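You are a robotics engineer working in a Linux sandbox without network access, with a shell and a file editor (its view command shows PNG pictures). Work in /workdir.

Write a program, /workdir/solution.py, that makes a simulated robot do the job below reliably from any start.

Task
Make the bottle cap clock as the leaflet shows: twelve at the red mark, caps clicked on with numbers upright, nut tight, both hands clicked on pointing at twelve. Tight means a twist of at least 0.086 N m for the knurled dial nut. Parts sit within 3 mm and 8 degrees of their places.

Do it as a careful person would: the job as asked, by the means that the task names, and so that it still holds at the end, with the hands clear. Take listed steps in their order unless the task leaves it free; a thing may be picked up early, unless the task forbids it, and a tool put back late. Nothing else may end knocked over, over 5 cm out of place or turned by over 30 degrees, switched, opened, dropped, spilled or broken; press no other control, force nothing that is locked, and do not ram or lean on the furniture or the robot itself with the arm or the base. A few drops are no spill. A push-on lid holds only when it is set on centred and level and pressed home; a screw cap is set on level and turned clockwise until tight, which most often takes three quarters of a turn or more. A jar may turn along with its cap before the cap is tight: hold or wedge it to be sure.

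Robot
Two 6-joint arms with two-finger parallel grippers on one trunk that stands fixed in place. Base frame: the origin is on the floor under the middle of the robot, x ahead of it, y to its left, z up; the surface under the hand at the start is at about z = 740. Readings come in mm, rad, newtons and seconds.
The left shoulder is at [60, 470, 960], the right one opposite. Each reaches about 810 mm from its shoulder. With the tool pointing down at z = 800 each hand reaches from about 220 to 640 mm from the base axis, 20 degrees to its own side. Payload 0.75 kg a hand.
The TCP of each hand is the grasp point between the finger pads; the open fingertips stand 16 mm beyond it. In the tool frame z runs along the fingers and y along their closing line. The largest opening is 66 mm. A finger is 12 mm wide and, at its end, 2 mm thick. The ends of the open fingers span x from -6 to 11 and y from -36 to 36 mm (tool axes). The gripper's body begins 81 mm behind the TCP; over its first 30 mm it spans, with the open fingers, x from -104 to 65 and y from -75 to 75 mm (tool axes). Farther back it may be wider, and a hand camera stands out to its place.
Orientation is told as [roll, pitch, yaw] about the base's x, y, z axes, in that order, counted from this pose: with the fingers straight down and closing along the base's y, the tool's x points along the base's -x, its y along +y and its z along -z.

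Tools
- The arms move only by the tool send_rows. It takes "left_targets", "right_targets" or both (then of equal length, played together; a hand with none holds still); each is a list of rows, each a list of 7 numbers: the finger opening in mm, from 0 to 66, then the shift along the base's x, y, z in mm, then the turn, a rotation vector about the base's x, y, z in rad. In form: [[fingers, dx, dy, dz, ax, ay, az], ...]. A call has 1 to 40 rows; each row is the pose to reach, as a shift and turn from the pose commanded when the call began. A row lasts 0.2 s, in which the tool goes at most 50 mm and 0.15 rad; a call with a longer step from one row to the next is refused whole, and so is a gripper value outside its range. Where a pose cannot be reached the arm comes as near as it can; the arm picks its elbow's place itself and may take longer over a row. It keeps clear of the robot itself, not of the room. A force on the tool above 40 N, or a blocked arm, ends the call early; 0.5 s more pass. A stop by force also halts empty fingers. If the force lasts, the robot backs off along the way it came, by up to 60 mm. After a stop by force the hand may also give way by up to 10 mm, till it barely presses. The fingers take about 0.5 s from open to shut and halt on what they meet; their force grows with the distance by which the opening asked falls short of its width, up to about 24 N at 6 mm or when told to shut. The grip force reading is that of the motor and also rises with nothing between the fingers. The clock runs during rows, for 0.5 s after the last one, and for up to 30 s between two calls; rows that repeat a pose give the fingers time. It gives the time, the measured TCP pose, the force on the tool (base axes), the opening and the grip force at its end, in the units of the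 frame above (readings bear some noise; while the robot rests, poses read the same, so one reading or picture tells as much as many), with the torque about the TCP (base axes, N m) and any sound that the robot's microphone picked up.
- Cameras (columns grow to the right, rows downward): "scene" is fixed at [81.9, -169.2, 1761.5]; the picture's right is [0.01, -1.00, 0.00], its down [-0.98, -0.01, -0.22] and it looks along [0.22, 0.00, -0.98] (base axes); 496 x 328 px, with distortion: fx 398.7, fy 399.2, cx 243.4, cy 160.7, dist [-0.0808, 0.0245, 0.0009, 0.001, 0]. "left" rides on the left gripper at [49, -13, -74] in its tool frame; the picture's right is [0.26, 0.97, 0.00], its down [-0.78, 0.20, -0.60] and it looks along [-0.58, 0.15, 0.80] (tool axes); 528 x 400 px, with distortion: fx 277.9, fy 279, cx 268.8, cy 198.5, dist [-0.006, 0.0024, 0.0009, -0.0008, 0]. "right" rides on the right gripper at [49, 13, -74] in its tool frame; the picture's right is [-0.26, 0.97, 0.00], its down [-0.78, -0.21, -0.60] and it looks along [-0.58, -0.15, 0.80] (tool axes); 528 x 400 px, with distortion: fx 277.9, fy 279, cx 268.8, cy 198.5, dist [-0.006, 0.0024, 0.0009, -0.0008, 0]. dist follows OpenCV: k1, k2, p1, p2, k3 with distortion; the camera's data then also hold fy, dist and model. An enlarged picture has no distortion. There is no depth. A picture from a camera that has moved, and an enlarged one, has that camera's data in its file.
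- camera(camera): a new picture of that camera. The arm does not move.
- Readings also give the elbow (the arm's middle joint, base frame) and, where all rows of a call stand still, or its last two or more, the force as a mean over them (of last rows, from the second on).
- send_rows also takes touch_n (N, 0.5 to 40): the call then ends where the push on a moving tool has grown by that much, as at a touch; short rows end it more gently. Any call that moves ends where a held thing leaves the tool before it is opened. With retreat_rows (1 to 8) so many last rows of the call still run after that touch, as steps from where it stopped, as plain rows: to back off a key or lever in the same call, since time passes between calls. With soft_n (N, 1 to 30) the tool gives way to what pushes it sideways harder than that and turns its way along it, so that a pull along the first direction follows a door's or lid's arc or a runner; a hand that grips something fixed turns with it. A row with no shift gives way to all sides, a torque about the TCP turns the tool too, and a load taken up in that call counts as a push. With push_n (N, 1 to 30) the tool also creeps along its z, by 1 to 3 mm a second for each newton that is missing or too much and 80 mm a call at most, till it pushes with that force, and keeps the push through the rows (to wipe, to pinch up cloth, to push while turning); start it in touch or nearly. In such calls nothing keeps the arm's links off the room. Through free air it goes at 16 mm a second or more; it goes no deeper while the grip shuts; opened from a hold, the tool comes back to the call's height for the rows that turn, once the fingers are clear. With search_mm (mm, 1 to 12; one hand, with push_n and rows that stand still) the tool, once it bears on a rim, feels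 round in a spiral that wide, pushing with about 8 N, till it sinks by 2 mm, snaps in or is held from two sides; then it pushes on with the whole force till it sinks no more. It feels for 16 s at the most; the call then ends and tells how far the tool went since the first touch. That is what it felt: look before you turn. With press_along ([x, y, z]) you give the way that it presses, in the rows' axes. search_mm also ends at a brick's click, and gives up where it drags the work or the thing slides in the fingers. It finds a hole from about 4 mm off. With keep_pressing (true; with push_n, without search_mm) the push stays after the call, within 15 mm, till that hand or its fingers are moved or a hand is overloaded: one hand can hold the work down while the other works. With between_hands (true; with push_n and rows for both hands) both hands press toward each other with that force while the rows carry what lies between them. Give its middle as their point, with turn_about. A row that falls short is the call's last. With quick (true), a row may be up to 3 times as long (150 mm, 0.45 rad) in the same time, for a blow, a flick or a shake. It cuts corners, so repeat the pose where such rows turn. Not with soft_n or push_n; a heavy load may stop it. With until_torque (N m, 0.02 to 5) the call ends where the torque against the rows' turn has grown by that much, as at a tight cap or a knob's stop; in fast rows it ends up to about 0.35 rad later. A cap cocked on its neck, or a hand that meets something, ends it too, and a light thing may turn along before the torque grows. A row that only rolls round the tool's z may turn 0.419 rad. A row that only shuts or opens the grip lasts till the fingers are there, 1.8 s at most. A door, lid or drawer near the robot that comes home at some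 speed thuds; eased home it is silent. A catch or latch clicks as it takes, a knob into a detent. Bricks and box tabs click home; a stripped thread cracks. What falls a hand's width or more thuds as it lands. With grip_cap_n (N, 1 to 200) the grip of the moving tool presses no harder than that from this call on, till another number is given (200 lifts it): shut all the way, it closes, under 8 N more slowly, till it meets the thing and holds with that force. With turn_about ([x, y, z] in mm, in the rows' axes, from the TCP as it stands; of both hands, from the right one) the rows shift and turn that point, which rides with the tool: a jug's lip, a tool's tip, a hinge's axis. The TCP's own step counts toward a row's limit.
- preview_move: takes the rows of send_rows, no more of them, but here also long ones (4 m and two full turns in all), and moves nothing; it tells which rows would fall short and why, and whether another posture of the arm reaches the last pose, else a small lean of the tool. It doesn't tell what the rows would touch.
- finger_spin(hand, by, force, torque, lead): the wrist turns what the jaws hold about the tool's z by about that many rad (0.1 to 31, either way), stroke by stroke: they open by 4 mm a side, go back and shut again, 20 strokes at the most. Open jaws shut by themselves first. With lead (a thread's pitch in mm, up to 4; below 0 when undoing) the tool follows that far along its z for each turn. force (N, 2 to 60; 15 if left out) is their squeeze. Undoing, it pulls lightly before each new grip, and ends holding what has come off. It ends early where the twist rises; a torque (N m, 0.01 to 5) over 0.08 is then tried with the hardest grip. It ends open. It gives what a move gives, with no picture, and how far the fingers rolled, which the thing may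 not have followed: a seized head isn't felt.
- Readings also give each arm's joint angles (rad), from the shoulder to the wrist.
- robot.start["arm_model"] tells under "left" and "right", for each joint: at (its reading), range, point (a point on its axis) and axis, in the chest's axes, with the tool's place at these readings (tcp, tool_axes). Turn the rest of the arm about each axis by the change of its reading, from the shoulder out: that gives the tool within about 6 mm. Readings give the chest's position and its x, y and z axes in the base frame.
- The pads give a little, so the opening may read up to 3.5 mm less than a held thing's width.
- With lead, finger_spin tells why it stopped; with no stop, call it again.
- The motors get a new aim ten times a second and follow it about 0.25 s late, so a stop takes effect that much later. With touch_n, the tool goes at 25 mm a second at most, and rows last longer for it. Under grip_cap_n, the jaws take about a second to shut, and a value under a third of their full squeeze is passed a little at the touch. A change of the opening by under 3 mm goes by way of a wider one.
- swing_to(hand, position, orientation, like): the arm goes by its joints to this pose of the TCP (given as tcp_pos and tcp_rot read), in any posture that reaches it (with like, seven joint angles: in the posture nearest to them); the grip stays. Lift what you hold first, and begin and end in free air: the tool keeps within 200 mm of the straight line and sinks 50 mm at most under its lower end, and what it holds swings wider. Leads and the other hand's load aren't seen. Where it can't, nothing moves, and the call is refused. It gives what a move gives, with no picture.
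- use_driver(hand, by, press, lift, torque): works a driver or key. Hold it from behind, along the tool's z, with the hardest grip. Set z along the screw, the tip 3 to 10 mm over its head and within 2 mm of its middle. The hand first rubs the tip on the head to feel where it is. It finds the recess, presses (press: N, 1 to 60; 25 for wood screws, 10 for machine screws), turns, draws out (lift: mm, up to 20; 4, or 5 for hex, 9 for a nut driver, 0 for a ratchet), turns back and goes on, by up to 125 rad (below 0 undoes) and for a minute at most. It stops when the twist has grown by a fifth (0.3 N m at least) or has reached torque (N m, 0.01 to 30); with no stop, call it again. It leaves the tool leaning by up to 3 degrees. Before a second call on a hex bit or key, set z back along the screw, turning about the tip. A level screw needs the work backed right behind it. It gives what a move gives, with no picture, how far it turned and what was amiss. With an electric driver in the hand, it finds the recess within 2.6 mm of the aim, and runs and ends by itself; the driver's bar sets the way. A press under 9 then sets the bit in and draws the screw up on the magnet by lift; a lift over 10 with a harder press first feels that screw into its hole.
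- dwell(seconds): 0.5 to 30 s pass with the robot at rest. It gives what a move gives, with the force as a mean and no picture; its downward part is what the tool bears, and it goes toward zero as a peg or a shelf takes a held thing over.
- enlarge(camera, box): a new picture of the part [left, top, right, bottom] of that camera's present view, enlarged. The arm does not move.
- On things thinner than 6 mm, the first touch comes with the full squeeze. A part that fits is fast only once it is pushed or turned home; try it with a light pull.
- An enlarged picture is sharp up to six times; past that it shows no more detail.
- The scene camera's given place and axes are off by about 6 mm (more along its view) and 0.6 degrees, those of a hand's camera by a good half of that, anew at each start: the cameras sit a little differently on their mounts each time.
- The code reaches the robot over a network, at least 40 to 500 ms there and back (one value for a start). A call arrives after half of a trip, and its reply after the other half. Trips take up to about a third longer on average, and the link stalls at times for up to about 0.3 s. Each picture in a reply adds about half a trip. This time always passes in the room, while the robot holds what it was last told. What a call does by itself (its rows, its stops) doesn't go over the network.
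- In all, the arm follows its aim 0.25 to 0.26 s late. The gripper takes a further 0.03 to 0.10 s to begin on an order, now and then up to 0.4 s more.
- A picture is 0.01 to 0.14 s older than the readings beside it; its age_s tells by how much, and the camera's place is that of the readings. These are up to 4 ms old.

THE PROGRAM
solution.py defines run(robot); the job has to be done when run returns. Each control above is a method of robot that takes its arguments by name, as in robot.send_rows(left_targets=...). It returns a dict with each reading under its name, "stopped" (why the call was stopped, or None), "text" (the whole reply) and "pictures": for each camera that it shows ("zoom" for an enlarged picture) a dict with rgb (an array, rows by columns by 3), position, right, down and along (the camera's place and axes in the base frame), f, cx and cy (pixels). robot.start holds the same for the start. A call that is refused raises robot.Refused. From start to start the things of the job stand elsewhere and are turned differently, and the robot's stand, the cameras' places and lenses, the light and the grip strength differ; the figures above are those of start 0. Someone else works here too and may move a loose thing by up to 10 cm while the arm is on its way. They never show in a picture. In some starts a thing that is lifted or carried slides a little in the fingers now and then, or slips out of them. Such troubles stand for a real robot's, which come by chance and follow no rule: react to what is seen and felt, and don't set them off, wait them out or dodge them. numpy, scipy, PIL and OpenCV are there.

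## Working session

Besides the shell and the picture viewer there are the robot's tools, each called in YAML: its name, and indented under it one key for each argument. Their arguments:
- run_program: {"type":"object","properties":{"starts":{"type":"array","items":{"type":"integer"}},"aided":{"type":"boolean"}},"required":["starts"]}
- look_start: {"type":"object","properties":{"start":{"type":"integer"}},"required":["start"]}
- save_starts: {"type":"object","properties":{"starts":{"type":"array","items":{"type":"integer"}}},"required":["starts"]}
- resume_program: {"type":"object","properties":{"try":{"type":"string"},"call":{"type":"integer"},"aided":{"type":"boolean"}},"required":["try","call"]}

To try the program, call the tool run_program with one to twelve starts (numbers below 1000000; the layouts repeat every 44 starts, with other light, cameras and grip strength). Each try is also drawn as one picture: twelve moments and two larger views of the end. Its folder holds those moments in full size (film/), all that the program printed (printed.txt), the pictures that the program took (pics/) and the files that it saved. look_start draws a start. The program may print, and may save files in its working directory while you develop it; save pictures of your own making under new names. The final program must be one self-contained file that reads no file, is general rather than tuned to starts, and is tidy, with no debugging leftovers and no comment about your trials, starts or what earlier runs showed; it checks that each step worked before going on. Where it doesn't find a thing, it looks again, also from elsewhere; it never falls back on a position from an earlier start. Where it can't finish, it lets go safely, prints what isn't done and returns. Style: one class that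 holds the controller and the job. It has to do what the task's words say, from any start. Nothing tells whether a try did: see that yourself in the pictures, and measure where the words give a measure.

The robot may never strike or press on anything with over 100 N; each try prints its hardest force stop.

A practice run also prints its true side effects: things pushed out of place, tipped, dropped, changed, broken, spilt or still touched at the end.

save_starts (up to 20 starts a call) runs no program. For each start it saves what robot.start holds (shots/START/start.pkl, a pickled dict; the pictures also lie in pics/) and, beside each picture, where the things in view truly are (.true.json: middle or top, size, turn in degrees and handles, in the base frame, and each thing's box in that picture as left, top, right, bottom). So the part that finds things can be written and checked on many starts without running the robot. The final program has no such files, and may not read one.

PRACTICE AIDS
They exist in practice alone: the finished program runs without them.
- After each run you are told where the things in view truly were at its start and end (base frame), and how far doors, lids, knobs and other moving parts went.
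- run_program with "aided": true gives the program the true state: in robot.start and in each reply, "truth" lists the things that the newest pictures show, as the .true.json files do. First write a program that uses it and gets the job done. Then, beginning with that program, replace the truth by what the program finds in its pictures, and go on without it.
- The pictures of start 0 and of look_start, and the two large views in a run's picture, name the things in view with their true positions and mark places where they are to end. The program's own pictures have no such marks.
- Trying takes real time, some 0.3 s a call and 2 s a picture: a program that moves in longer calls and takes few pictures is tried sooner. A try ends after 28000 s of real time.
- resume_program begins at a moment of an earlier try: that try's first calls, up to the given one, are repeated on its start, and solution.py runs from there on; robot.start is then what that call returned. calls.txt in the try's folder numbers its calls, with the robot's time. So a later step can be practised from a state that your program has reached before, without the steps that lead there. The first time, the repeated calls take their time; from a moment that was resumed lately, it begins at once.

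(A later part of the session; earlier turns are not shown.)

```bash
cd /workdir && python dev/t25.py 024 2>&1 | cut -c1-230 | head -24; rm -f trace.txt; cat src/30_parts.py src/40_fingers.py
```

```text
220 l 23 j1 w-1.88 c-0.0071 s-1.31 only-0.98 r0.0041 | j2 w-0.85 c0.0092 s-0.19 only-1.22 r0.0042 | j3 w0.01 c0.0005 s-2.10 only-2.01 r0.0022 | j4 w-0.02 c0.0007 s-0.30 only-0.52 r0.0037
220 r 81 j1 w-1.73 c0.0053 s-0.53 only-0.82 r0.0051 | j2 w-0.74 c-0.0040 s-2.07 only-1.56 r0.0051 | j3 w0.01 c-0.0002 s-2.86 only-3.00 r0.0030 | j4 w0.00 c-0.0019 s-0.34 only-0.42 r0.0039
221 l 34 j1 w-1.91 c-0.0026 s-0.95 only-0.83 r0.0069 | j2 w-0.88 c0.0077 s-0.66 only-1.49 r0.0069 | j3 w0.00 c0.0009 s0.27 only0.32 r0.0037 | j4 w-0.04 c-0.0020 s-0.24 only0.61 r0.0057
221 r 101 j1 w-1.99 c0.0016 s-0.82 only-0.90 r0.0064 | j2 w-0.82 c0.0030 s-0.73 only-1.08 r0.0055 | j3 w-0.01 c-0.0000 s-1.19 only-1.16 r0.0024 | j4 w-0.01 c0.0000 s-1.41 only-1.41 r0.0043
223 l 47 j1 w-1.86 c-0.0030 s-1.12 only-0.98 r0.0054 | j2 w-0.86 c-0.0081 s-2.09 only-1.19 r0.0060 | j3 w0.00 c-0.0001 s-1.74 only-1.75 r0.0026 | j4 w-0.04 c0.0001 s-1.30 only-1.35 r0.0041
223 r 93 j1 w-2.02 c-0.0011 s-0.86 only-0.81 r0.0065 | j2 w-0.86 c-0.0164 s-2.83 only-1.02 r0.0056 | j3 w-0.01 c-0.0012 s-2.26 only-1.79 r0.0025 | j4 w-0.03 c0.0004 s-1.33 only-1.54 r0.0043
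226 l 42 j1 w-1.86 c-0.0020 s-1.08 only-0.99 r0.0045 | j2 w-0.86 c0.0113 s0.44 only-0.82 r0.0052 | j3 w-0.00 c-0.0003 s-1.51 only-1.45 r0.0029 | j4 w-0.03 c0.0003 s-2.56 only-2.69 r0.0049
226 r 79 j1 w-1.92 c0.0037 s-0.69 only-0.86 r0.0067 | j2 w-0.83 c0.0019 s-0.58 only-0.80 r0.0045 | j3 w0.00 c-0.0015 s-3.58 only-3.59 r0.0026 | j4 w-0.02 c0.0007 s-1.60 only-1.97 r0.0046
229 l 45 j1 w-1.82 c-0.0058 s-1.09 only-0.81 r0.0045 | j2 w-0.84 c0.0039 s-1.02 only-1.47 r0.0044 | j3 w0.01 c0.0022 s-2.14 only-1.02 r0.0035 | j4 w-0.01 c0.0024 s-0.30 only-1.01 r0.0038
229 r 73 j1 w-1.97 c0.0034 s-0.44 only-0.59 r0.0075 | j2 w-0.85 c-0.0053 s-2.61 only-2.02 r0.0077 | j3 w0.00 c-0.0009 s-2.34 only-2.52 r0.0025 | j4 w-0.01 c-0.0033 s-1.15 only0.35 r0.0071
231 l 26 j1 w-1.84 c-0.0077 s-1.28 only-0.92 r0.0032 | j2 w-0.85 c0.0062 s-0.61 only-1.31 r0.0036 | j3 w-0.01 c-0.0018 s-2.44 only-1.82 r0.0030 | j4 w-0.01 c0.0003 s-0.73 only-0.83 r0.0029
231 r 67 j1 w-1.73 c-0.0010 s-0.93 only-0.87 r0.0059 | j2 w-0.75 c0.0031 s-0.75 only-1.14 r0.0048 | j3 w0.01 c0.0007 s-2.96 only-2.40 r0.0029 | j4 w-0.00 c0.0017 s-0.94 only-1.05 r0.0033
233 l 46 j1 w-1.85 c-0.0042 s-1.20 only-1.00 r0.0032 | j2 w-0.86 c0.0138 s0.48 only-1.06 r0.0038 | j3 w-0.00 c-0.0009 s-2.82 only-2.59 r0.0027 | j4 w-0.03 c0.0007 s-1.32 only-1.64 r0.0032
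233 r 82 j1 w-1.94 c-0.0021 s-0.81 only-0.72 r0.0065 | j2 w-0.85 c-0.0065 s-2.39 only-1.66 r0.0045 | j3 w0.02 c0.0006 s-1.78 only-1.21 r0.0029 | j4 w-0.02 c-0.0034 s-1.75 only0.23 r0.0044
238 l 47 j1 w-1.71 c-0.0034 s-1.16 only-0.99 r0.0038 | j2 w-0.81 c0.0155 s0.95 only-0.88 r0.0053 | j3 w-0.02 c0.0001 s-0.73 only-0.75 r0.0027 | j4 w-0.01 c0.0020 s-1.43 only-1.72 r0.0044
238 r 86 j1 w-1.89 c0.0016 s-0.61 only-0.69 r0.0068 | j2 w-0.82 c0.0130 s-0.03 only-1.54 r0.0062 | j3 w-0.00 c-0.0006 s-1.41 only-1.28 r0.0032 | j4 w-0.01 c-0.0005 s-2.36 only-2.16 r0.0049
247 l 36 j1 w-1.89 c-0.0008 s-1.00 only-0.96 r0.0055 | j2 w-0.86 c0.0139 s0.59 only-0.95 r0.0033 | j3 w0.00 c0.0005 s-1.50 only-1.49 r0.0028 | j4 w-0.03 c0.0033 s-0.78 only-1.78 r0.0030
247 r 81 j1 w-1.85 c-0.0032 s-0.86 only-0.70 r0.0064 | j2 w-0.79 c0.0034 s-0.99 only-1.40 r0.0048 | j3 w-0.01 c-0.0012 s-1.55 only-0.10 r0.0022 | j4 w-0.00 c-0.0007 s0.21 only0.38 r0.0033
252 l 49 j1 w-1.88 c-0.0048 s-1.12 only-0.90 r0.0035 | j2 w-0.86 c0.0125 s0.23 only-1.17 r0.0042 | j3 w-0.01 c-0.0013 s-2.45 only-1.91 r0.0027 | j4 w-0.02 c0.0015 s-1.39 only-2.07 r0.0040
252 r 76 j1 w-1.97 c-0.0031 s-1.02 only-0.88 r0.0053 | j2 w-0.85 c-0.0031 s-1.55 only-1.20 r0.0052 | j3 w-0.00 c0.0005 s-1.01 only-1.03 r0.0027 | j4 w-0.02 c-0.0003 s-1.51 only-1.36 r0.0045
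257 l 51 j1 w-1.88 c-0.0049 s-1.09 only-0.86 r0.0056 | j2 w-0.86 c-0.0044 s-1.68 only-1.20 r0.0054 | j3 w-0.00 c0.0009 s-2.69 only-2.93 r0.0036 | j4 w-0.03 c0.0019 s-1.26 only-2.06 r0.0047
257 r 98 j1 w-2.02 c0.0015 s-0.82 only-0.89 r0.0068 | j2 w-0.86 c0.0121 s0.50 only-0.84 r0.0066 | j3 w-0.00 c0.0007 s-1.74 only-1.83 r0.0037 | j4 w-0.02 c0.0020 s-1.73 only-2.54 r0.0051
263 l 48 j1 w-1.85 c-0.0129 s-1.46 only-0.85 r0.0069 | j2 w-0.86 c0.0152 s-0.17 only-1.87 r0.0117 | j3 w0.01 c-0.0013 s2.74 only2.47 r0.0053 | j4 w-0.02 c-0.0041 s0.93 only2.76 r0.0093
263 r 100 j1 w-2.04 c0.0044 s-0.51 only-0.71 r0.0084 | j2 w-0.86 c0.0201 s1.14 only-1.08 r0.0061 | j3 w-0.01 c-0.0002 s-0.14 only-0.06 r0.0035 | j4 w-0.02 c0.0014 s0.14 only-0.50 r0.0063
# --------------------------------------------------------------- the parts

# The printed digits 0 to 9 as polygons in twentieths of a mm; holes follow after a slash.
DIGITS = (
    "-112,-3 -109,-24 -103,-38 -95,-50 -78,-64 -46,-77 -16,-81 20,-82 62,-78 87,-70 103,-62 116,-50 124,-38 "
    "130,-20 132,2 129,23 122,40 111,55 95,66 75,74 48,80 -8,81 -49,75 -71,67 -88,56 -100,44 -106,31 "
    "-111,16 / -73,-6 -71,12 -63,22 -47,29 -18,33 29,34 68,29 87,19 93,2 90,-14 82,-24 63,-31 34,-34 "
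    "-15,-34 -48,-29 -63,-23 -69,-15",
    "-108,-87 -74,-86 -74,-33 127,-33 126,12 88,70 51,70 86,14 -74,14 -74,72 -108,72",
    "-107,85 -107,-77 -68,-77 -68,24 -67,30 -58,25 -44,13 4,-45 24,-61 41,-70 61,-74 86,-71 105,-61 120,-43 "
    "129,-13 128,27 116,56 96,73 76,81 63,83 60,38 77,32 87,24 92,12 93,-2 89,-14 82,-22 72,-26 58,-27 "
    "46,-23 29,-11 -19,44 -49,71 -74,85",
    "-108,-9 -104,-34 -95,-53 -83,-67 -64,-78 -36,-82 -13,-75 5,-58 15,-30 26,-54 39,-67 55,-74 77,-75 "
    "102,-68 120,-49 131,-21 132,15 125,43 111,64 90,78 67,84 64,38 83,31 90,22 94,9 93,-10 84,-23 69,-28 "
    "57,-27 47,-24 39,-17 34,-5 32,27 -5,28 -6,-6 -13,-23 -27,-32 -40,-33 -54,-30 -63,-23 -69,-14 -71,8 "
    "-64,26 -54,35 -37,41 -41,89 -75,77 -95,56 -107,27",
    "-106,-66 -57,-66 -56,-97 -22,-97 -23,-66 128,-65 128,-14 -22,84 -57,85 -57,-21 -105,-21 / -22,46 "
    "81,-21 -22,-21",
    "-99,-43 -81,-66 -58,-80 -34,-85 -11,-84 6,-80 19,-74 33,-63 43,-49 49,-32 52,-1 39,31 92,27 96,25 "
    "96,-71 129,-71 129,69 0,76 0,34 14,13 14,-11 7,-24 -3,-32 -16,-37 -35,-37 -55,-31 -64,-22 -69,-11 "
    "-71,4 -67,21 -58,31 -42,38 -46,84 -64,78 -78,71 -90,59 -99,44 -105,26 -107,-9",
    "-109,-9 -104,-35 -95,-52 -86,-63 -73,-72 -54,-80 -24,-83 -1,-79 16,-71 31,-59 41,-41 45,-20 44,1 38,18 "
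    "22,36 46,34 69,29 82,21 90,11 94,0 92,-15 86,-25 72,-33 78,-77 106,-64 122,-48 129,-27 131,1 128,20 "
    "120,38 107,53 93,63 75,72 45,80 -7,82 -48,76 -71,66 -86,55 -96,44 -104,28 -108,11 / -73,-9 -73,5 "
    "-66,18 -52,28 -36,32 -19,33 -4,28 6,17 11,4 10,-11 4,-23 -6,-31 -21,-35 -41,-35 -58,-30 -68,-21",
    "-107,48 -107,9 -106,0 -66,-3 -20,-16 27,-38 89,-77 127,-76 126,83 92,83 87,80 88,-24 86,-32 29,6 "
    "-20,32 -64,45 -94,49",
    "-108,-13 -102,-39 -93,-58 -80,-71 -60,-81 -31,-83 -7,-75 8,-61 18,-37 29,-58 43,-70 63,-77 85,-76 "
    "106,-67 117,-55 125,-41 132,-12 131,21 126,40 117,56 105,68 90,76 69,79 49,75 30,61 18,39 8,61 -6,75 "
    "-26,83 -54,83 -79,73 -96,54 -107,25 / 36,-13 33,-3 35,14 42,24 51,29 63,32 81,31 92,25 99,16 101,3 "
    "99,-13 92,-23 83,-28 69,-30 53,-29 42,-23 / -75,-14 -77,4 -74,16 -69,26 -58,34 -41,37 -21,35 -8,29 "
    "0,17 3,4 1,-15 -7,-27 -16,-33 -30,-36 -54,-34 -67,-27",
    "-108,-1 -104,-22 -96,-39 -83,-54 -69,-63 -50,-72 -23,-79 29,-81 71,-75 94,-66 109,-56 121,-42 129,-25 "
    "133,8 125,42 111,63 96,73 80,80 52,83 25,79 6,71 -9,59 -18,44 -23,23 -22,3 -15,-18 0,-35 -23,-34 "
    "-45,-28 -59,-20 -68,-8 -70,3 -69,18 -62,28 -47,36 -53,79 -79,69 -97,51 -106,29 / 11,-2 12,12 17,23 "
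    "30,32 47,36 65,35 81,30 91,21 97,7 94,-11 85,-22 73,-28 54,-32 37,-31 23,-24 15,-14",
)
UNDERLINE = [(-8.28, -3.76), (-7.07, -3.76), (-7.07, 3.76), (-8.28, 3.76)]
CAP_COLOURS = ("red", "teal", "yellow")
TEETH = 21
FLIP = pose([0, 0, -6], turn([np.pi, 0, 0]))     # from a cap's top to its open side, and back
TILTS = [pose(rotation=turn(0.4 * about_z(k * np.pi / 4)[:, 0])) for k in range(8)]


def number_edge(hour):
    """The edge of the number that is printed on a cap."""
    text = str(hour)
    scale, shifts = (1, [(0, 0)]) if len(text) == 1 else (0.845, [(0.2, 4.04), (0.2, -4.02)])
    shapes = [UNDERLINE] if hour in (6, 9) else []
    for digit, shift in zip(text, shifts):
        for shape in DIGITS[int(digit)].split("/"):
            shapes.append(np.array([corner.split(",") for corner in shape.split()], float) * scale / 20 + shift)
    return (*joined(polygon(shape, 0, 0.8) for shape in shapes), "dark" if hour % 3 == 2 else "light")


def cap_outline(hour):
    """A cap's number, the shoulder on its far side and the teeth on its near side; from below, all its teeth."""
    phases = (np.arange(TEETH)[:, None] + [-0.25, -0.125, 0.125, 0.25]).ravel() * 2 * np.pi
    outward = np.array([about_z(phase / TEETH - np.pi / 2)[:, 0] for phase in phases])
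    radii = 15.2 + 0.92 * np.cos(phases)[:, None]
    teeth = outward * radii - 6 * UP
    flanks = outward + np.cross(UP, outward) * 0.92 * TEETH * np.sin(phases)[:, None] / radii
    flanks /= np.linalg.norm(flanks, axis=1, keepdims=True)
    shoulder, number, colour = circle(13.38, -0.7, 60), number_edge(hour), CAP_COLOURS[hour % 3]

    def outline(eye):
        if eye[2] < 0:
            return [(*only(outward @ eye < -0.35 * eye[2], teeth, flanks), colour)]
        return [number, (*only(shoulder[1] @ eye < -0.4 * eye[2], *shoulder), colour),
                (*only(outward @ eye > -0.1 * eye[2], teeth, flanks), colour)]

    return outline


def washer_outline(eye):
    points, normals = circle(4.3, 0, 24)
    return [(*cylinder(eye, 8, -1.5, 0, 48), "yellow"), (*prism(eye, points, -normals, -1.5, 0), "yellow")]


def nut_outline(eye):
    return [(*cylinder(eye, 9.9, -5.6, -0.4, 60), "yellow"), (*circle(4.9, -6 * (eye[2] < 0), 30), "crease")]


def hand_outline(colour, hole, side):
    """A clock hand: a round hub with a hole, and a blade given by the corners of one side."""
    points, normals = polygon([(x, -y) for x, y in side] + side[::-1], 0, 1.5)
    blade = only(np.abs(points[:, 0]) > 10, points, normals)
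    points, normals = circle(8, 0, 48)
    hub = only(np.abs(points[:, 1]) > 5.5, points, normals)
    return lambda eye: [(*prism(eye, *blade, -4.4, -3), colour), (*prism(eye, *hub, -4.4, 0), colour),
                        (*circle(hole, -4.4 * (eye[2] < 0), 20), "crease")]


def new_part(name, kind, radius, height, depth, seat, heights, colour=None, outline=None, hour=None):
    """`depth` is how far down the fingertips take it and `seat` its place in the dial's frame.

    `heights` over the seat tell where it first meets its peg or the shaft, where it is surely on,
    and how far it is lowered before it is pressed or let go. Along its x axis it covers `spine`
    and has `widths` where it can be gripped. `pose` is where it lies, if known, `stand` where it
    waited at first, and `lost_at` where it was when it went missing.
    """
    return SimpleNamespace(
        name=name, kind=kind, radius=radius, height=height, depth=depth, seat=pose(seat), heights=heights,
        colour=colour, outline=outline, hour=hour, spine=[0], widths={0: 2 * radius},
        pose=None, stand=None, lost_at=None, fell=False, presses=0, clicked=False, done=False)


def new_hand(name, level, colour, hole, tail, waist, point):
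    side = [(-20, tail), (-7, 4.1), (7, 4), waist, (point, 0.5)]
    hand = new_part(name, "hand", 8, 5.5, 4.8, level * UP, (27 - level, 4.5, 2), colour,
                    hand_outline(colour, hole, side))
    hand.spine = [0, -8, -15, *np.arange(8, point, 8)]
    hand.widths.update({x: 2 * np.interp(x, *zip(*side)) for x in (-15, *range(15, int(waist[0]) + 2, 8))})
    return hand


def make_parts():
    """The parts in the leaflet's order."""
    caps = [new_part(f"cap {hour}", "cap", 15.7, 6, 7.4, peg_place(hour) + 5.7 * UP, (3, 5, 2.8),
                     CAP_COLOURS[hour % 3], cap_outline(hour), hour) for hour in [12, *range(1, 12)]]
    return caps + [new_part("washer", "washer", 8, 1.5, 4, 1.5 * UP, (21.5, 8, 5), "yellow", washer_outline),
                   new_part("nut", "nut", 10, 6, 5.6, 7.5 * UP, (20, 11, 7), "yellow", nut_outline),
                   new_hand("hour hand", 15, "dark", 2.85, 5.45, (32.7, 7.35), 52.1),
                   new_hand("minute hand", 21, "blue", 1.85, 5.45, (46.2, 5.7), 73.8)]


def is_round(part):
    return part.kind in ("washer", "nut")


def is_overturned(where):
    return where[2, 2] < 0


def upper_side(where):
    """The frame of the side that is up, in the frame of a part with this pose."""
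    return FLIP if is_overturned(where) else np.eye(4)


def is_near_seat(part, error):
    """Whether a part with this pose relative to its seat needs no more than to be pressed or screwed home."""
    slack, askew = (4.5, 0.135) if part.clicked or part.kind == "nut" else (3, 0.08)
    return (error is not None and size(error[:2, 3]) < slack and error[2, 3] < (3 if part.kind == "washer" else 11)
            and lean_of(error) < 0.2 and (is_round(part) or abs(yaw_of(error)) < askew))


def is_fast(part, error):
    """Whether a part other than the nut, with this pose relative to its seat, is home."""
    return is_near_seat(part, error) and (part.clicked or part.kind == "washer")


def hull_of(part):
    """Points that enclose a part, in its own frame."""
    rims = [circle(part.radius, z, 12)[0] for z in (0, -part.height)]
    return np.vstack(rims + ([part.outline(100 * UP)[0][0][::3]] if part.kind == "hand" else []))


def cylinders_of(part, where, radius):
    """Upright cylinders (x, y, radius, top) that stand for a part with a pose."""
    top = where @ upper_side(where)
    middles = apply(top, [(along, 0, 0) for along in part.spine])
    return np.array([(x, y, radius, z + radius * np.sin(lean_of(top))) for x, y, z in middles])


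def stand_of(part):
    """Upright cylinders for the post, or the two bars, on which a part waited."""
    if part.kind != "hand":
        return cylinders_of(part, raised(part.stand, -min(part.height, 3)), 0.7 * part.radius)
    tops = apply(part.stand, [(x, y, -part.height) for x in (-15, max(part.widths)) for y in (-11, -4, 4, 11)])
    return np.insert(tops, 2, 4.5, axis=1)


def gaps_between(these, those):
    """The level distances from each of some upright cylinders to each of others."""
    return np.linalg.norm(these[:, None, :2] - those[:, :2], axis=2) - these[:, 2:3] - those[:, 2]


def width_at(part, grip):
    """How wide a part is where a tool pose in its frame grips it."""
    return part.widths[min(part.widths, key=lambda along: abs(along - apply(grip, TIP)[0]))]


def is_blank(view, frame):
    """Whether nothing is printed on the middle of a cap."""
    flat = plan_view(view, channel(view, "light"), frame, 6, 0.25)[0]
    return np.percentile(np.abs(flat - cv2.GaussianBlur(flat, (0, 0), 4)), 90) < 0.08


def fit_part(view, part, frame, spread):
    """Fits a part's outline from a frame that may be off by a shift, a rise and a tilt. None if it fails."""
    scale = view.focal[0] / frame[2, 3]
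    shift, rise, tilt = spread
    reaches = [max(2.0, round(scale * width)) for width in (1.6, 1.2, 0.8, 0.4, 0.25, 0.2)]
    close = max(0.7, scale * (0.3 if part.kind == "nut" else 0.25 if part.hour else 0.2))
    fit = fit_outline(view, frame, part.outline, [shift, shift, rise, tilt, tilt, 1e-6 if is_round(part) else 0.05],
                      reaches, close=close)
    eye = invert(fit.frame)[:3, 3]
    whole = [len(edge[0]) for edge in part.outline(eye)]
    hits, seen = fit.counts[0]
    if not part.hour:
        has_hole = part.kind == "washer" or fit.counts[-1][0] >= 0.25 * fit.counts[-1][1]
        good = hits > 0.65 * seen and fit.hits > 0.4 * min(sum(whole), 120) and has_hole
    elif eye[2] < 0:
        good = hits > 0.65 * seen and seen > 0.35 * whole[0] and is_blank(view, fit.frame)
    else:
        good = hits > 0.85 * seen and seen > 0.8 * whole[0]
    return fit if good and fit.share > 0.55 else None


def spot_part(view, part, frame, reach, count, least=0.15):
    """Frames within `reach` of a frame's origin at which something has a part's colour and size."""
    if part.kind == "hand":
        return match_outline(view, frame, part.outline, reach, 2.0, np.arange(90) * np.pi / 45, count, least)
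    disc = [(*circle(part.radius - 0.5, -part.height / 2, 40), part.colour)]
    return match_outline(view, frame, lambda eye: disc, reach, 1.2, [0], count, least)


def best_of(fits):
    return max(filter(None, fits), key=lambda fit: fit.share, default=None)


def seek_part(view, part, frame, reach, turned, spread):
    """Finds a part within `reach` of a frame and turned by no more than so much. None if not there."""
    step = 0.035 if part.kind == "hand" else 0.1
    if part.hour and invert(frame)[2, 3] < 0:
        step, turned = 0.05, np.pi / TEETH
    yaws = [0] if is_round(part) else np.arange(-round(turned / step), round(turned / step) + 1) * step
    starts = match_outline(view, frame, part.outline, reach, 1.0 if part.kind == "hand" else 0.5, yaws, 2)
    return best_of(fit_part(view, part, start, spread) for start in starts)


# ------------------------------------------------------------- the fingers

TIP_Z = 13.05                    # the fingertips' end, in the tool's frame
TIP_NEAR, TIP_FAR = 8.9, -1.0    # its corners toward the camera and away from it
TOUCH_Z = 14.5                   # where their pads end
TIP = np.array([(TIP_NEAR + TIP_FAR) / 2, 0, TIP_Z])


def finger_edge(opening):
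    """The fingertips' silhouette as the hand's own camera sees it, in the tool's frame."""
    points, normals, tangents = [], [], []
    for side in (-1, 1):
        y = side * (opening / 2 - 0.17)
        near, far = np.array([TIP_NEAR, y, TIP_Z]), np.array([TIP_FAR, y, TIP_Z])
        back = near + [0, side * 1.43, 0]
        for start, run, normal in ((near, far - near, [0, -side, 0]),
                                   (far, np.array([-5.2, side * 1.46, -14]), [0, -side, 0]),
                                   (back, np.array([1.6, side * 10.4, -14]), [1, 0, 1])):
            for share in np.linspace(0.1, 0.9, 10):
                points.append(start + run * share)
                normals.append(normal)
                tangents.append(run / size(run))
    return np.array(points), np.array(normals, float), "dark", np.array(tangents)


def hide_fingers(view, mount, opening):
    """Marks the part of a hand camera's picture that its own gripper covers."""
    for side in (-1, 1):
        corners = [(x, side * (opening / 2 + y), TIP_Z - back)
                   for back, xs, ys in ((-0.7, (-1.8, 9.7), (-0.8, 2.2)), (55, (-20, 17), (2, 43)),
                                        (80, (-60, -20), (4, 100)))
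                   for x in xs for y in ys]
        hide(view, apply(invert(mount), corners))


def gripper_points(opening, mount):
    """Points all over the fingers, and round the camera and the gripper's body, in the tool's frame."""
    fingers = [(x, side * (opening / 2 + y), TOUCH_Z - back)
               for side in (-1, 1) for back in (0, 4, 8, 13, 19, 27, 36, 48)
               for x in np.linspace(TIP_FAR - 0.37 * back, TIP_NEAR + 0.12 * back, 4)
               for y in np.linspace(0, 2 + 0.74 * back, 3)]
    across = np.linspace(-25, 25, 9)
    camera = apply(mount, [(x, y, z) for x in across for y in across if 25 in (abs(x), abs(y)) for z in (3, -25)])
    body = [(x, y, -81) for x in (-104, 65) for y in np.linspace(-75, 75, 21)]
    return np.vstack([fingers, camera, body])


def grip_for(depth, heading, lean):
    """The tool's pose in a part's frame, with the fingertips' lowest corner so deep under its top."""
    touch = np.array([TIP[0] + 3.5 * np.clip(lean / 0.3, -1, 1), 0, TOUCH_Z])
    return tool_pose(-UP * (depth - 1.5 * abs(np.sin(lean))), heading, lean, touch)


def drawn_back(where, grip, distance):
    """The tool's pose for a grip on a part with a pose, drawn back along the part's axis."""
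    return where @ raised(grip, -distance * np.sign(grip[2, 2]))
```

```bash
cd /workdir && cat src/20_vision.py
```

```text
# ---------------------------------------------------------------- pictures

COLOURS = {"light": (1 / 3, 1 / 3, 1 / 3), "dark": (-1 / 3, -1 / 3, -1 / 3), "white": (0, 0, 1),
           "wood": (1, 0, -1), "red": (1, -1, 0), "teal": (-1, 1, 0), "yellow": (0, 1, -1),
           "blue": (-1, 0, 1), "not red": (-1, 1, 0)}


def make_view(picture):
    axes = np.array([picture["right"], picture["down"], picture["along"]]).T
    rgb = cv2.GaussianBlur(picture["rgb"].astype(np.float32), (0, 0), 0.7)
    return SimpleNamespace(
        rgb=rgb, logs=np.log(rgb + 10), shape=np.array(rgb.shape[1::-1]), dist=picture.get("dist"),
        focal=np.array([picture["f"], picture.get("fy", picture["f"])]),
        centre=np.array([picture["cx"], picture["cy"]]), hidden=np.zeros(rgb.shape[:2], np.float32),
        pose=pose(picture["position"], Rotation.from_matrix(axes).as_matrix()))


def channel(view, colour):
    """How much of a colour each pixel has; shadows leave the hues nearly unchanged."""
    return view.logs @ np.array(COLOURS[colour], np.float32)


def project(view, points):
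    """Pixels of points given in the camera's frame."""
    flat = points[..., :2] / np.maximum(points[..., 2:], 1)
    if view.dist is not None:
        k, x, y = view.dist, flat[..., 0], flat[..., 1]
        r = np.minimum(x * x + y * y, 2)
        grow = 1 + k[0] * r + k[1] * r * r
        flat = np.stack([x * grow + 2 * k[2] * x * y + k[3] * (r + 2 * x * x),
                         y * grow + 2 * k[3] * x * y + k[2] * (r + 2 * y * y)], -1)
    return flat * view.focal + view.centre


def sample(image, pixels):
    return ndimage.map_coordinates(image, [pixels[..., 1], pixels[..., 0]], order=1, mode="nearest")


def is_seen(view, points, pixels):
    """Which points lie inside the picture and are not hidden by the fingers."""
    inside = ((pixels > 3) & (pixels < view.shape - 4)).all(-1) & (points[..., 2] > 20)
    return inside & (sample(view.hidden, pixels) < 0.5)


def hide(view, points):
    """Marks what lies behind a convex thing, given by points in the camera's frame, as hidden."""
    cv2.fillConvexPoly(view.hidden, cv2.convexHull(np.round(project(view, points)).astype(np.int32)), 1)


def plan_view(view, image, frame, reach, step):
    """An image as it lies on the x-y plane of a frame given in the camera's frame.

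    Returns it with x along the rows, the mask of what the picture covers and the grid's ticks.
    """
    ticks = np.arange(-round(reach / step), round(reach / step) + 1) * step
    x, y = np.meshgrid(ticks, ticks, indexing="ij")
    points = apply(frame, np.stack([x, y, 0 * x], -1))
    pixels = project(view, points).astype(np.float32)
    flat = cv2.remap(image, pixels[..., 0], pixels[..., 1], cv2.INTER_LINEAR,
                     borderMode=cv2.BORDER_REPLICATE)
    return flat, is_seen(view, points, pixels), ticks


# An outline is a list of edges (points, outward normals, colour on the inner side). The colour
# "line" stands for a thin dark stroke, "crease" for a step in brightness that may go either way.

def circle(radius, z, count, middle=(0, 0)):
    angles = np.arange(count) * 2 * np.pi / count
    normals = np.stack([np.cos(angles), np.sin(angles), 0 * angles], 1)
    return normals * radius + [middle[0], middle[1], z], normals


def prism(eye, points, normals, low, high):
    """The silhouette of an upright prism: seen from above, its foot on the near side and its top on the far one."""
    near = ((eye - points) * normals).sum(1) > 0
    return np.c_[points[:, :2], np.where(near == (eye[2] > 0), low, high)], normals


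def cylinder(eye, radius, low, high, count, middle=(0, 0)):
    return prism(eye, *circle(radius, 0, count, middle), low, high)


def only(wanted, points, normals):
    return points[wanted], normals[wanted]


def joined(pieces):
    return [np.vstack(column) for column in zip(*pieces)]


def polygon(corners, z, spacing):
    """Edge points of a counter-clockwise polygon."""
    corners = np.array(corners, float)
    points, normals = [], []
    for a, b in zip(corners, np.roll(corners, -1, 0)):
        count = max(1, round(size(b - a) / spacing))
        for share in (np.arange(count) + 0.5) / count:
            points.append([*(a + (b - a) * share), z])
            normals.append([b[1] - a[1], a[0] - b[0], 0] / np.float64(size(b - a)))
    return np.array(points), np.array(normals)


def find_edges(view, frame, edge, reach):
    """Seeks each point of an edge across its line, up to `reach` pixels from where it is expected.

    Returns the pixels found, the normals in the picture, which points are in view and which
    were found.
    """
    points, normals, colour = edge[:3]
    tangents = edge[3] if len(edge) > 3 else np.cross(normals, UP)
    pixels = project(view, apply(frame, points))
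    along = project(view, apply(frame, points + 0.1 * tangents)) - pixels
    along /= np.linalg.norm(along, axis=1, keepdims=True) + 1e-9
    across = along[:, ::-1] * [1, -1]
    outward = project(view, apply(frame, points + 0.1 * normals)) - pixels
    across *= np.sign((outward * across).sum(1, keepdims=True))
    offsets = np.arange(-reach - 3, reach + 3.01, 0.5)
    grid = (pixels[:, None, None] + offsets[:, None, None] * across[:, None, None]
            + np.array([[-1], [0], [1]]) * along[:, None, None])
    profile = np.stack([sample(view.rgb[..., k], grid).mean(2) for k in range(3)], -1)
    order, gain = (2, 8) if colour == "line" else (1, -2)
    change = (ndimage.gaussian_filter1d(profile, 1.6, axis=1, order=order)
              / (ndimage.gaussian_filter1d(profile, 10, axis=1, mode="nearest") + 10))
    response = gain * change[:, 5:-5] @ COLOURS.get(colour, COLOURS["light"])
    if colour == "crease":
        response = np.abs(response)
    offsets, rows = offsets[5:-5], np.arange(len(points))
    peaks = np.zeros_like(response)
    peaks[:, 1:-1] = response[:, 1:-1] * ((response[:, 1:-1] >= response[:, 2:])
                                          & (response[:, 1:-1] >= response[:, :-2]))
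    best = np.clip((peaks * np.exp(-(offsets / reach) ** 2)).argmax(1), 1, len(offsets) - 2)
    before, peak, after = (response[rows, best + k] for k in (-1, 0, 1))
    shift = np.clip((before - after) / np.minimum(before - 2 * peak + after, -1e-9), -1, 1) / 4
    seen = is_seen(view, apply(frame, points), pixels)
    found = seen & (peaks[rows, best] > 0.025)
    return pixels + (offsets[best] + shift)[:, None] * across, across, seen, found


def fit_outline(view, frame, outline, spread, reaches, pivot=(0, 0, 0), close=0.8):
    """Moves a thing's frame (in the camera's frame) until its outline lies on the picture.

    `outline` is a function of the camera's place in the thing's frame. `spread` tells how far
    the thing may shift and turn about `pivot`, in its own axes. The result holds the frame, the
    share and number of points within `close` pixels of an edge, and the covariance left.
    """
    spread, x = np.asarray(spread, float), np.zeros(6)

    def moved(six):
        return frame @ pose(pivot) @ nudge(six * spread) @ pose(-np.asarray(pivot, float))

    for reach in reaches:
        edges = outline(invert(moved(x))[:3, 3])
        parts = [(edge[0], *find_edges(view, moved(x), edge, reach)) for edge in edges]
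        points, pixels, across, seen, found = (np.concatenate(column) for column in zip(*parts))
        points, pixels, across = points[found], pixels[found], across[found]

        def misfit(six):
            return ((project(view, apply(moved(six), points)) - pixels) * across).sum(1)

        scale = max(0.4 * reach, close)
        for _ in range(3):
            errors, slope = slopes(misfit, x, 1e-4)
            weights = 1 / (1 + (errors / scale) ** 2) ** 2 / scale ** 2
            normal = slope.T @ (slope * weights[:, None]) + np.eye(6)
            x = x - np.linalg.solve(normal, slope.T @ (weights * errors) + x)
    hits = np.zeros(len(seen), bool)
    hits[found] = np.abs(misfit(x)) < close
    groups = np.split(np.arange(len(seen)), np.cumsum([len(edge[0]) for edge in edges])[:-1])
    return SimpleNamespace(
        frame=moved(x), hits=int(hits.sum()), share=hits.sum() / max(seen.sum(), 1),
        counts=[(int(hits[g].sum()), int(seen[g].sum())) for g in groups],
        covariance=np.linalg.inv(normal) * np.outer(spread, spread))


def match_outline(view, frame, outline, reach, step, yaws, count, least=0.15):
    """The frames on a frame's x-y plane at which an outline best meets the picture, best first."""
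    eye = invert(frame)[:3, 3]
    half = int(np.linalg.norm(np.vstack([edge[0] for edge in outline(eye)]), axis=1).max() / step) + 8
    rises, scores = {}, []
    for yaw in yaws:
        score = total = 0
        for points, normals, colour in outline(eye @ about_z(yaw)):
            if colour not in COLOURS:
                continue
            if colour not in rises:
                flat, covered, ticks = plan_view(view, channel(view, colour), frame, reach + half * step, step)
                rise = np.array(np.gradient(cv2.GaussianBlur(flat, (0, 0), 1.2)))
                rises[colour] = rise / (np.hypot(*rise) + 0.06) * covered
            points, normals = points @ about_z(yaw).T, normals @ about_z(yaw).T
            flat = points + (eye - points) * points[:, 2:] / (points[:, 2:] - eye[2])
            cells = tuple(np.clip(np.round(flat[:, :2] / step).astype(int) + half, 0, 2 * half).T)
            for axis in (0, 1):
                stencil = np.zeros((2 * half + 1,) * 2, np.float32)
                np.add.at(stencil, cells, -normals[:, axis])
                score = score + cv2.matchTemplate(rises[colour][axis], stencil, cv2.TM_CCORR)
            total += len(points)
        scores.append(score / total)
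    best, ticks = np.max(scores, 0), ticks[half:-half]
    peaks = np.argwhere((best == ndimage.maximum_filter(best, 15)) & (best > least))
    return [frame @ pose([ticks[i], ticks[j], 0], about_z(yaws[np.argmax([s[i, j] for s in scores])]))
            for i, j in peaks[np.argsort(-best[tuple(peaks.T)])[:count]]]


# ---------------------------------------------------------------- the dial

DIAL_RADIUS, PEG_RING, PEG_RADIUS, PEG_HEIGHT = 120.0, 95.0, 12.5, 2.7
RED_MARK = [(74.6, 0), (49.8, 13), (49.8, -13)]
ORNAMENTS = (("red", (-44, 0), 8), ("teal", (-40, 20), 5), ("teal", (-40, -20), 5), ("red", (57, 0), 6))


def peg_place(hour):
    return about_z(-hour * np.pi / 6)[:, 0] * PEG_RING


def rim_edge():
    return (*circle(DIAL_RADIUS, 0, 150), "white")


def peg_edge(eye, hours):
    pegs = [cylinder(eye, PEG_RADIUS, 0, PEG_HEIGHT, 20, peg_place(hour)) for hour in hours]
    return (*joined(pegs), "wood")


def tick_edges():
    """The minute ticks, the sides of the hour ticks where they are longer, and the ends of these."""
    def strokes(minutes, radii):
        turns = np.array([about_z(-minute * np.pi / 30) for minute in minutes for _ in radii])
        return turns[:, :, 0] * np.tile(radii, len(minutes))[:, None], turns[:, :, 1]

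    middles, across = strokes(range(5, 60, 5), (64.3, 66.3))
    sides = joined([(middles + 0.68 * side * across, side * across) for side in (-1, 1)])
    outward = circle(1, 0, 12)[1][1:]
    ends = joined([(63 * outward, -outward), (73 * outward, outward)])
    return [(*strokes([minute for minute in range(60) if minute % 5], (69.5, 71.5)), "line"),
            (*sides, "dark"), (*ends, "dark")]


def dial_outline(bare_hours, fine=True):
    """The dial's outline with the pegs that have no cap yet."""
    fixed = [rim_edge(), (*polygon(RED_MARK, 0, 4), "red")] + (tick_edges() if fine else [])
    return lambda eye: fixed + ([peg_edge(eye, bare_hours)] if bare_hours else [])


def dial_middles(view, level):
    """Where the white disc may lie on a level frame, by letting its rim vote: pairs of votes and a frame."""
    step = 2.0
    white = cv2.GaussianBlur(channel(view, "white"), (0, 0), 1.0)
    flat, covered, ticks = plan_view(view, white, level, 330, step)
    rise = np.stack(np.gradient(cv2.GaussianBlur(flat, (0, 0), 1.0)), -1)
    steep = np.linalg.norm(rise, axis=-1)
    cells = np.argwhere(covered & (steep > 0.04))
    strength = np.minimum(steep[tuple(cells.T)], 0.12)
    towards = rise[tuple(cells.T)] / steep[tuple(cells.T)][:, None]
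    sectors = (np.arctan2(towards[:, 1], towards[:, 0]) / np.pi * 12 + 12).astype(int) % 24
    votes = np.zeros((24, *flat.shape), np.float32)
    targets = np.round(cells + towards * DIAL_RADIUS / step).astype(int)
    inside = ((targets >= 0) & (targets < len(ticks))).all(1)
    np.add.at(votes, (sectors[inside], *targets[inside].T), strength[inside])
    score = sum(np.sqrt(np.maximum(cv2.GaussianBlur(layer, (0, 0), 3.5), 0)) for layer in votes)
    peaks = np.argwhere(score == ndimage.maximum_filter(score, 15))
    return [(score[tuple(peak)], level @ pose([*ticks[peak], 0])) for peak in peaks]


def ornament_scores(view, frame, angles):
    """How well the flowers and the red mark lie on their colours, for several turns about the dial's axis."""
    scores, turns = np.zeros(len(angles)), np.array([about_z(angle).T for angle in angles])
    for colour, middle, radius in ORNAMENTS:
        image = channel(view, colour)
        face = np.median(sample(image, project(view, apply(frame, circle(25, 0, 30)[0]))))
        points = apply(frame, np.vstack([circle(r, 0, 8, middle)[0] for r in (radius / 2, radius)]) @ turns)
        pixels = project(view, points)
        scores += (np.clip(sample(image, pixels) - face - 0.15, 0, 0.4) * is_seen(view, points, pixels)).mean(1) * radius
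    return scores


def dial_yaws(view, frame):
    """The likeliest turns of a dial about its axis."""
    angles = np.arange(180) * np.pi / 90
    scores = ornament_scores(view, frame, angles)
    peaks = np.flatnonzero(scores == ndimage.maximum_filter(scores, 15, mode="wrap"))
    return angles[peaks[np.argsort(-scores[peaks])[:3]]]


def seek_dial(view, levels, bare_hours):
    """Finds the dial anywhere near one of some frames at about the height of its face. None if not there."""
    middles = sorted((middle for level in levels for middle in dial_middles(view, level)), key=lambda entry: -entry[0])
    free = np.array([10, 10, 10, 0.06, 0.06, 0.1])
    for _, middle in middles[:4]:
        disc = fit_outline(view, middle, lambda eye: [rim_edge()], free * [1, 1, 1, 1, 1, 1e-5], (20, 12, 8, 4)).frame
        for yaw in dial_yaws(view, disc):
            frame = disc @ pose(rotation=about_z(yaw))
            frame = fit_outline(view, frame, dial_outline(bare_hours, False), free, (12, 8, 6, 4)).frame
            fits = [fit_outline(view, frame @ pose(rotation=about_z(more)), dial_outline(bare_hours), free, (3, 2, 2))
                    for more in (0, 0.05, -0.05, 0.1, -0.1)]
            fit = max(fits, key=lambda fit: fit.hits)
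            twelve, *others = ornament_scores(view, fit.frame, np.arange(12) * np.pi / 6)
            if is_dial(fit, 60) and (fit.counts[1][0] >= 10 or twelve > max(4, 1.4 * max(others))):
                return fit
    return None


def is_dial(fit, least):
    """Whether a fit of the dial's outline is borne out. The minute ticks alone would fit it turned, too."""
    hour_hits, hour_seen = fit.counts[3]
    return fit.hits >= least and fit.share > 0.5 and hour_hits >= 0.4 * hour_seen - 1.5
```

```bash
cd /workdir && ls runs | tail -14; grep -n -B6 -A1 "did not close well" runs/024_start257/trace.txt | cut -c1-170 | head -70
```

```text
023_start61
023_start71
024_start220
024_start221
024_start223
024_start226
024_start229
024_start231
024_start233
024_start238
024_start247
024_start252
024_start257
024_start263
152-675s #421   seen 22 [-1.22 -3.23 -1.3 ] 0.03
153-694s #435   unsettled [-0.15 -0.95 -1.94]
154-694s #436   seen 0 [-0.03 -0.44 -1.55] 0.02
155-703s #443   at grip [-0.1  -0.    1.84]
156-705s #444   touch [0.14 0.54 2.97]
157-706s #445   width 0.0
158:706s #445 SETBACK the fingers did not close well on the cap 4
159-713s #449 plan cap 4 right 0.6 69.88
160-717s #451   seen 22 [-0.12  0.84 -1.41] 0.02
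161-721s #454   seen 0 [-0.11 -0.75 -1.59] 0.02
162-726s #458   at grip [0.14 0.1  1.56]
163-728s #459   touch [-1.22 -0.7  -2.35]
164-729s #460   width 0.0
165:729s #460 SETBACK the fingers did not close well on the cap 4
166-736s #464 plan cap 4 right 0.6 69.03
167-741s #466   seen 22 [ 7.19  5.02 -1.24] 0.03
168-754s #476   seen 0 [ 0.1  -0.24 -1.51] 0.02
169-763s #483   at grip [-0.62  0.29  1.04]
170-765s #484   touch [-0.63 -0.96 -1.2 ]
171-766s #485   width 0.0
172:766s #485 SETBACK the fingers did not close well on the cap 4
173-773s #489 plan cap 4 right 0.6 66.06
174-777s #491   seen 22 [ 7.86 -0.25 -1.43] 0.03
175-781s #494   seen 0 [ 0.35 -0.24 -1.13] 0.02
176-786s #498   at grip [-0.28 -0.32  1.72]
177-788s #499   touch [-1.12  1.07  0.93]
178-789s #500   width 0.0
179:789s #500 SETBACK the fingers did not close well on the cap 4
180-795s #504 plan cap 4 right 0.6 65.2
181-800s #506   seen 22 [ 3.64  0.93 -0.65] 0.02
182-805s #510   seen 0 [ 0.23  0.06 -1.32] 0.02
183-816s #518   at grip [0.15 0.3  1.14]
184-817s #519   touch [1.27 0.05 0.97]
185-819s #520   width 0.0
186:819s #520 SETBACK the fingers did not close well on the cap 4
187-825s #524 plan cap 4 right 0.6 63.58
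```

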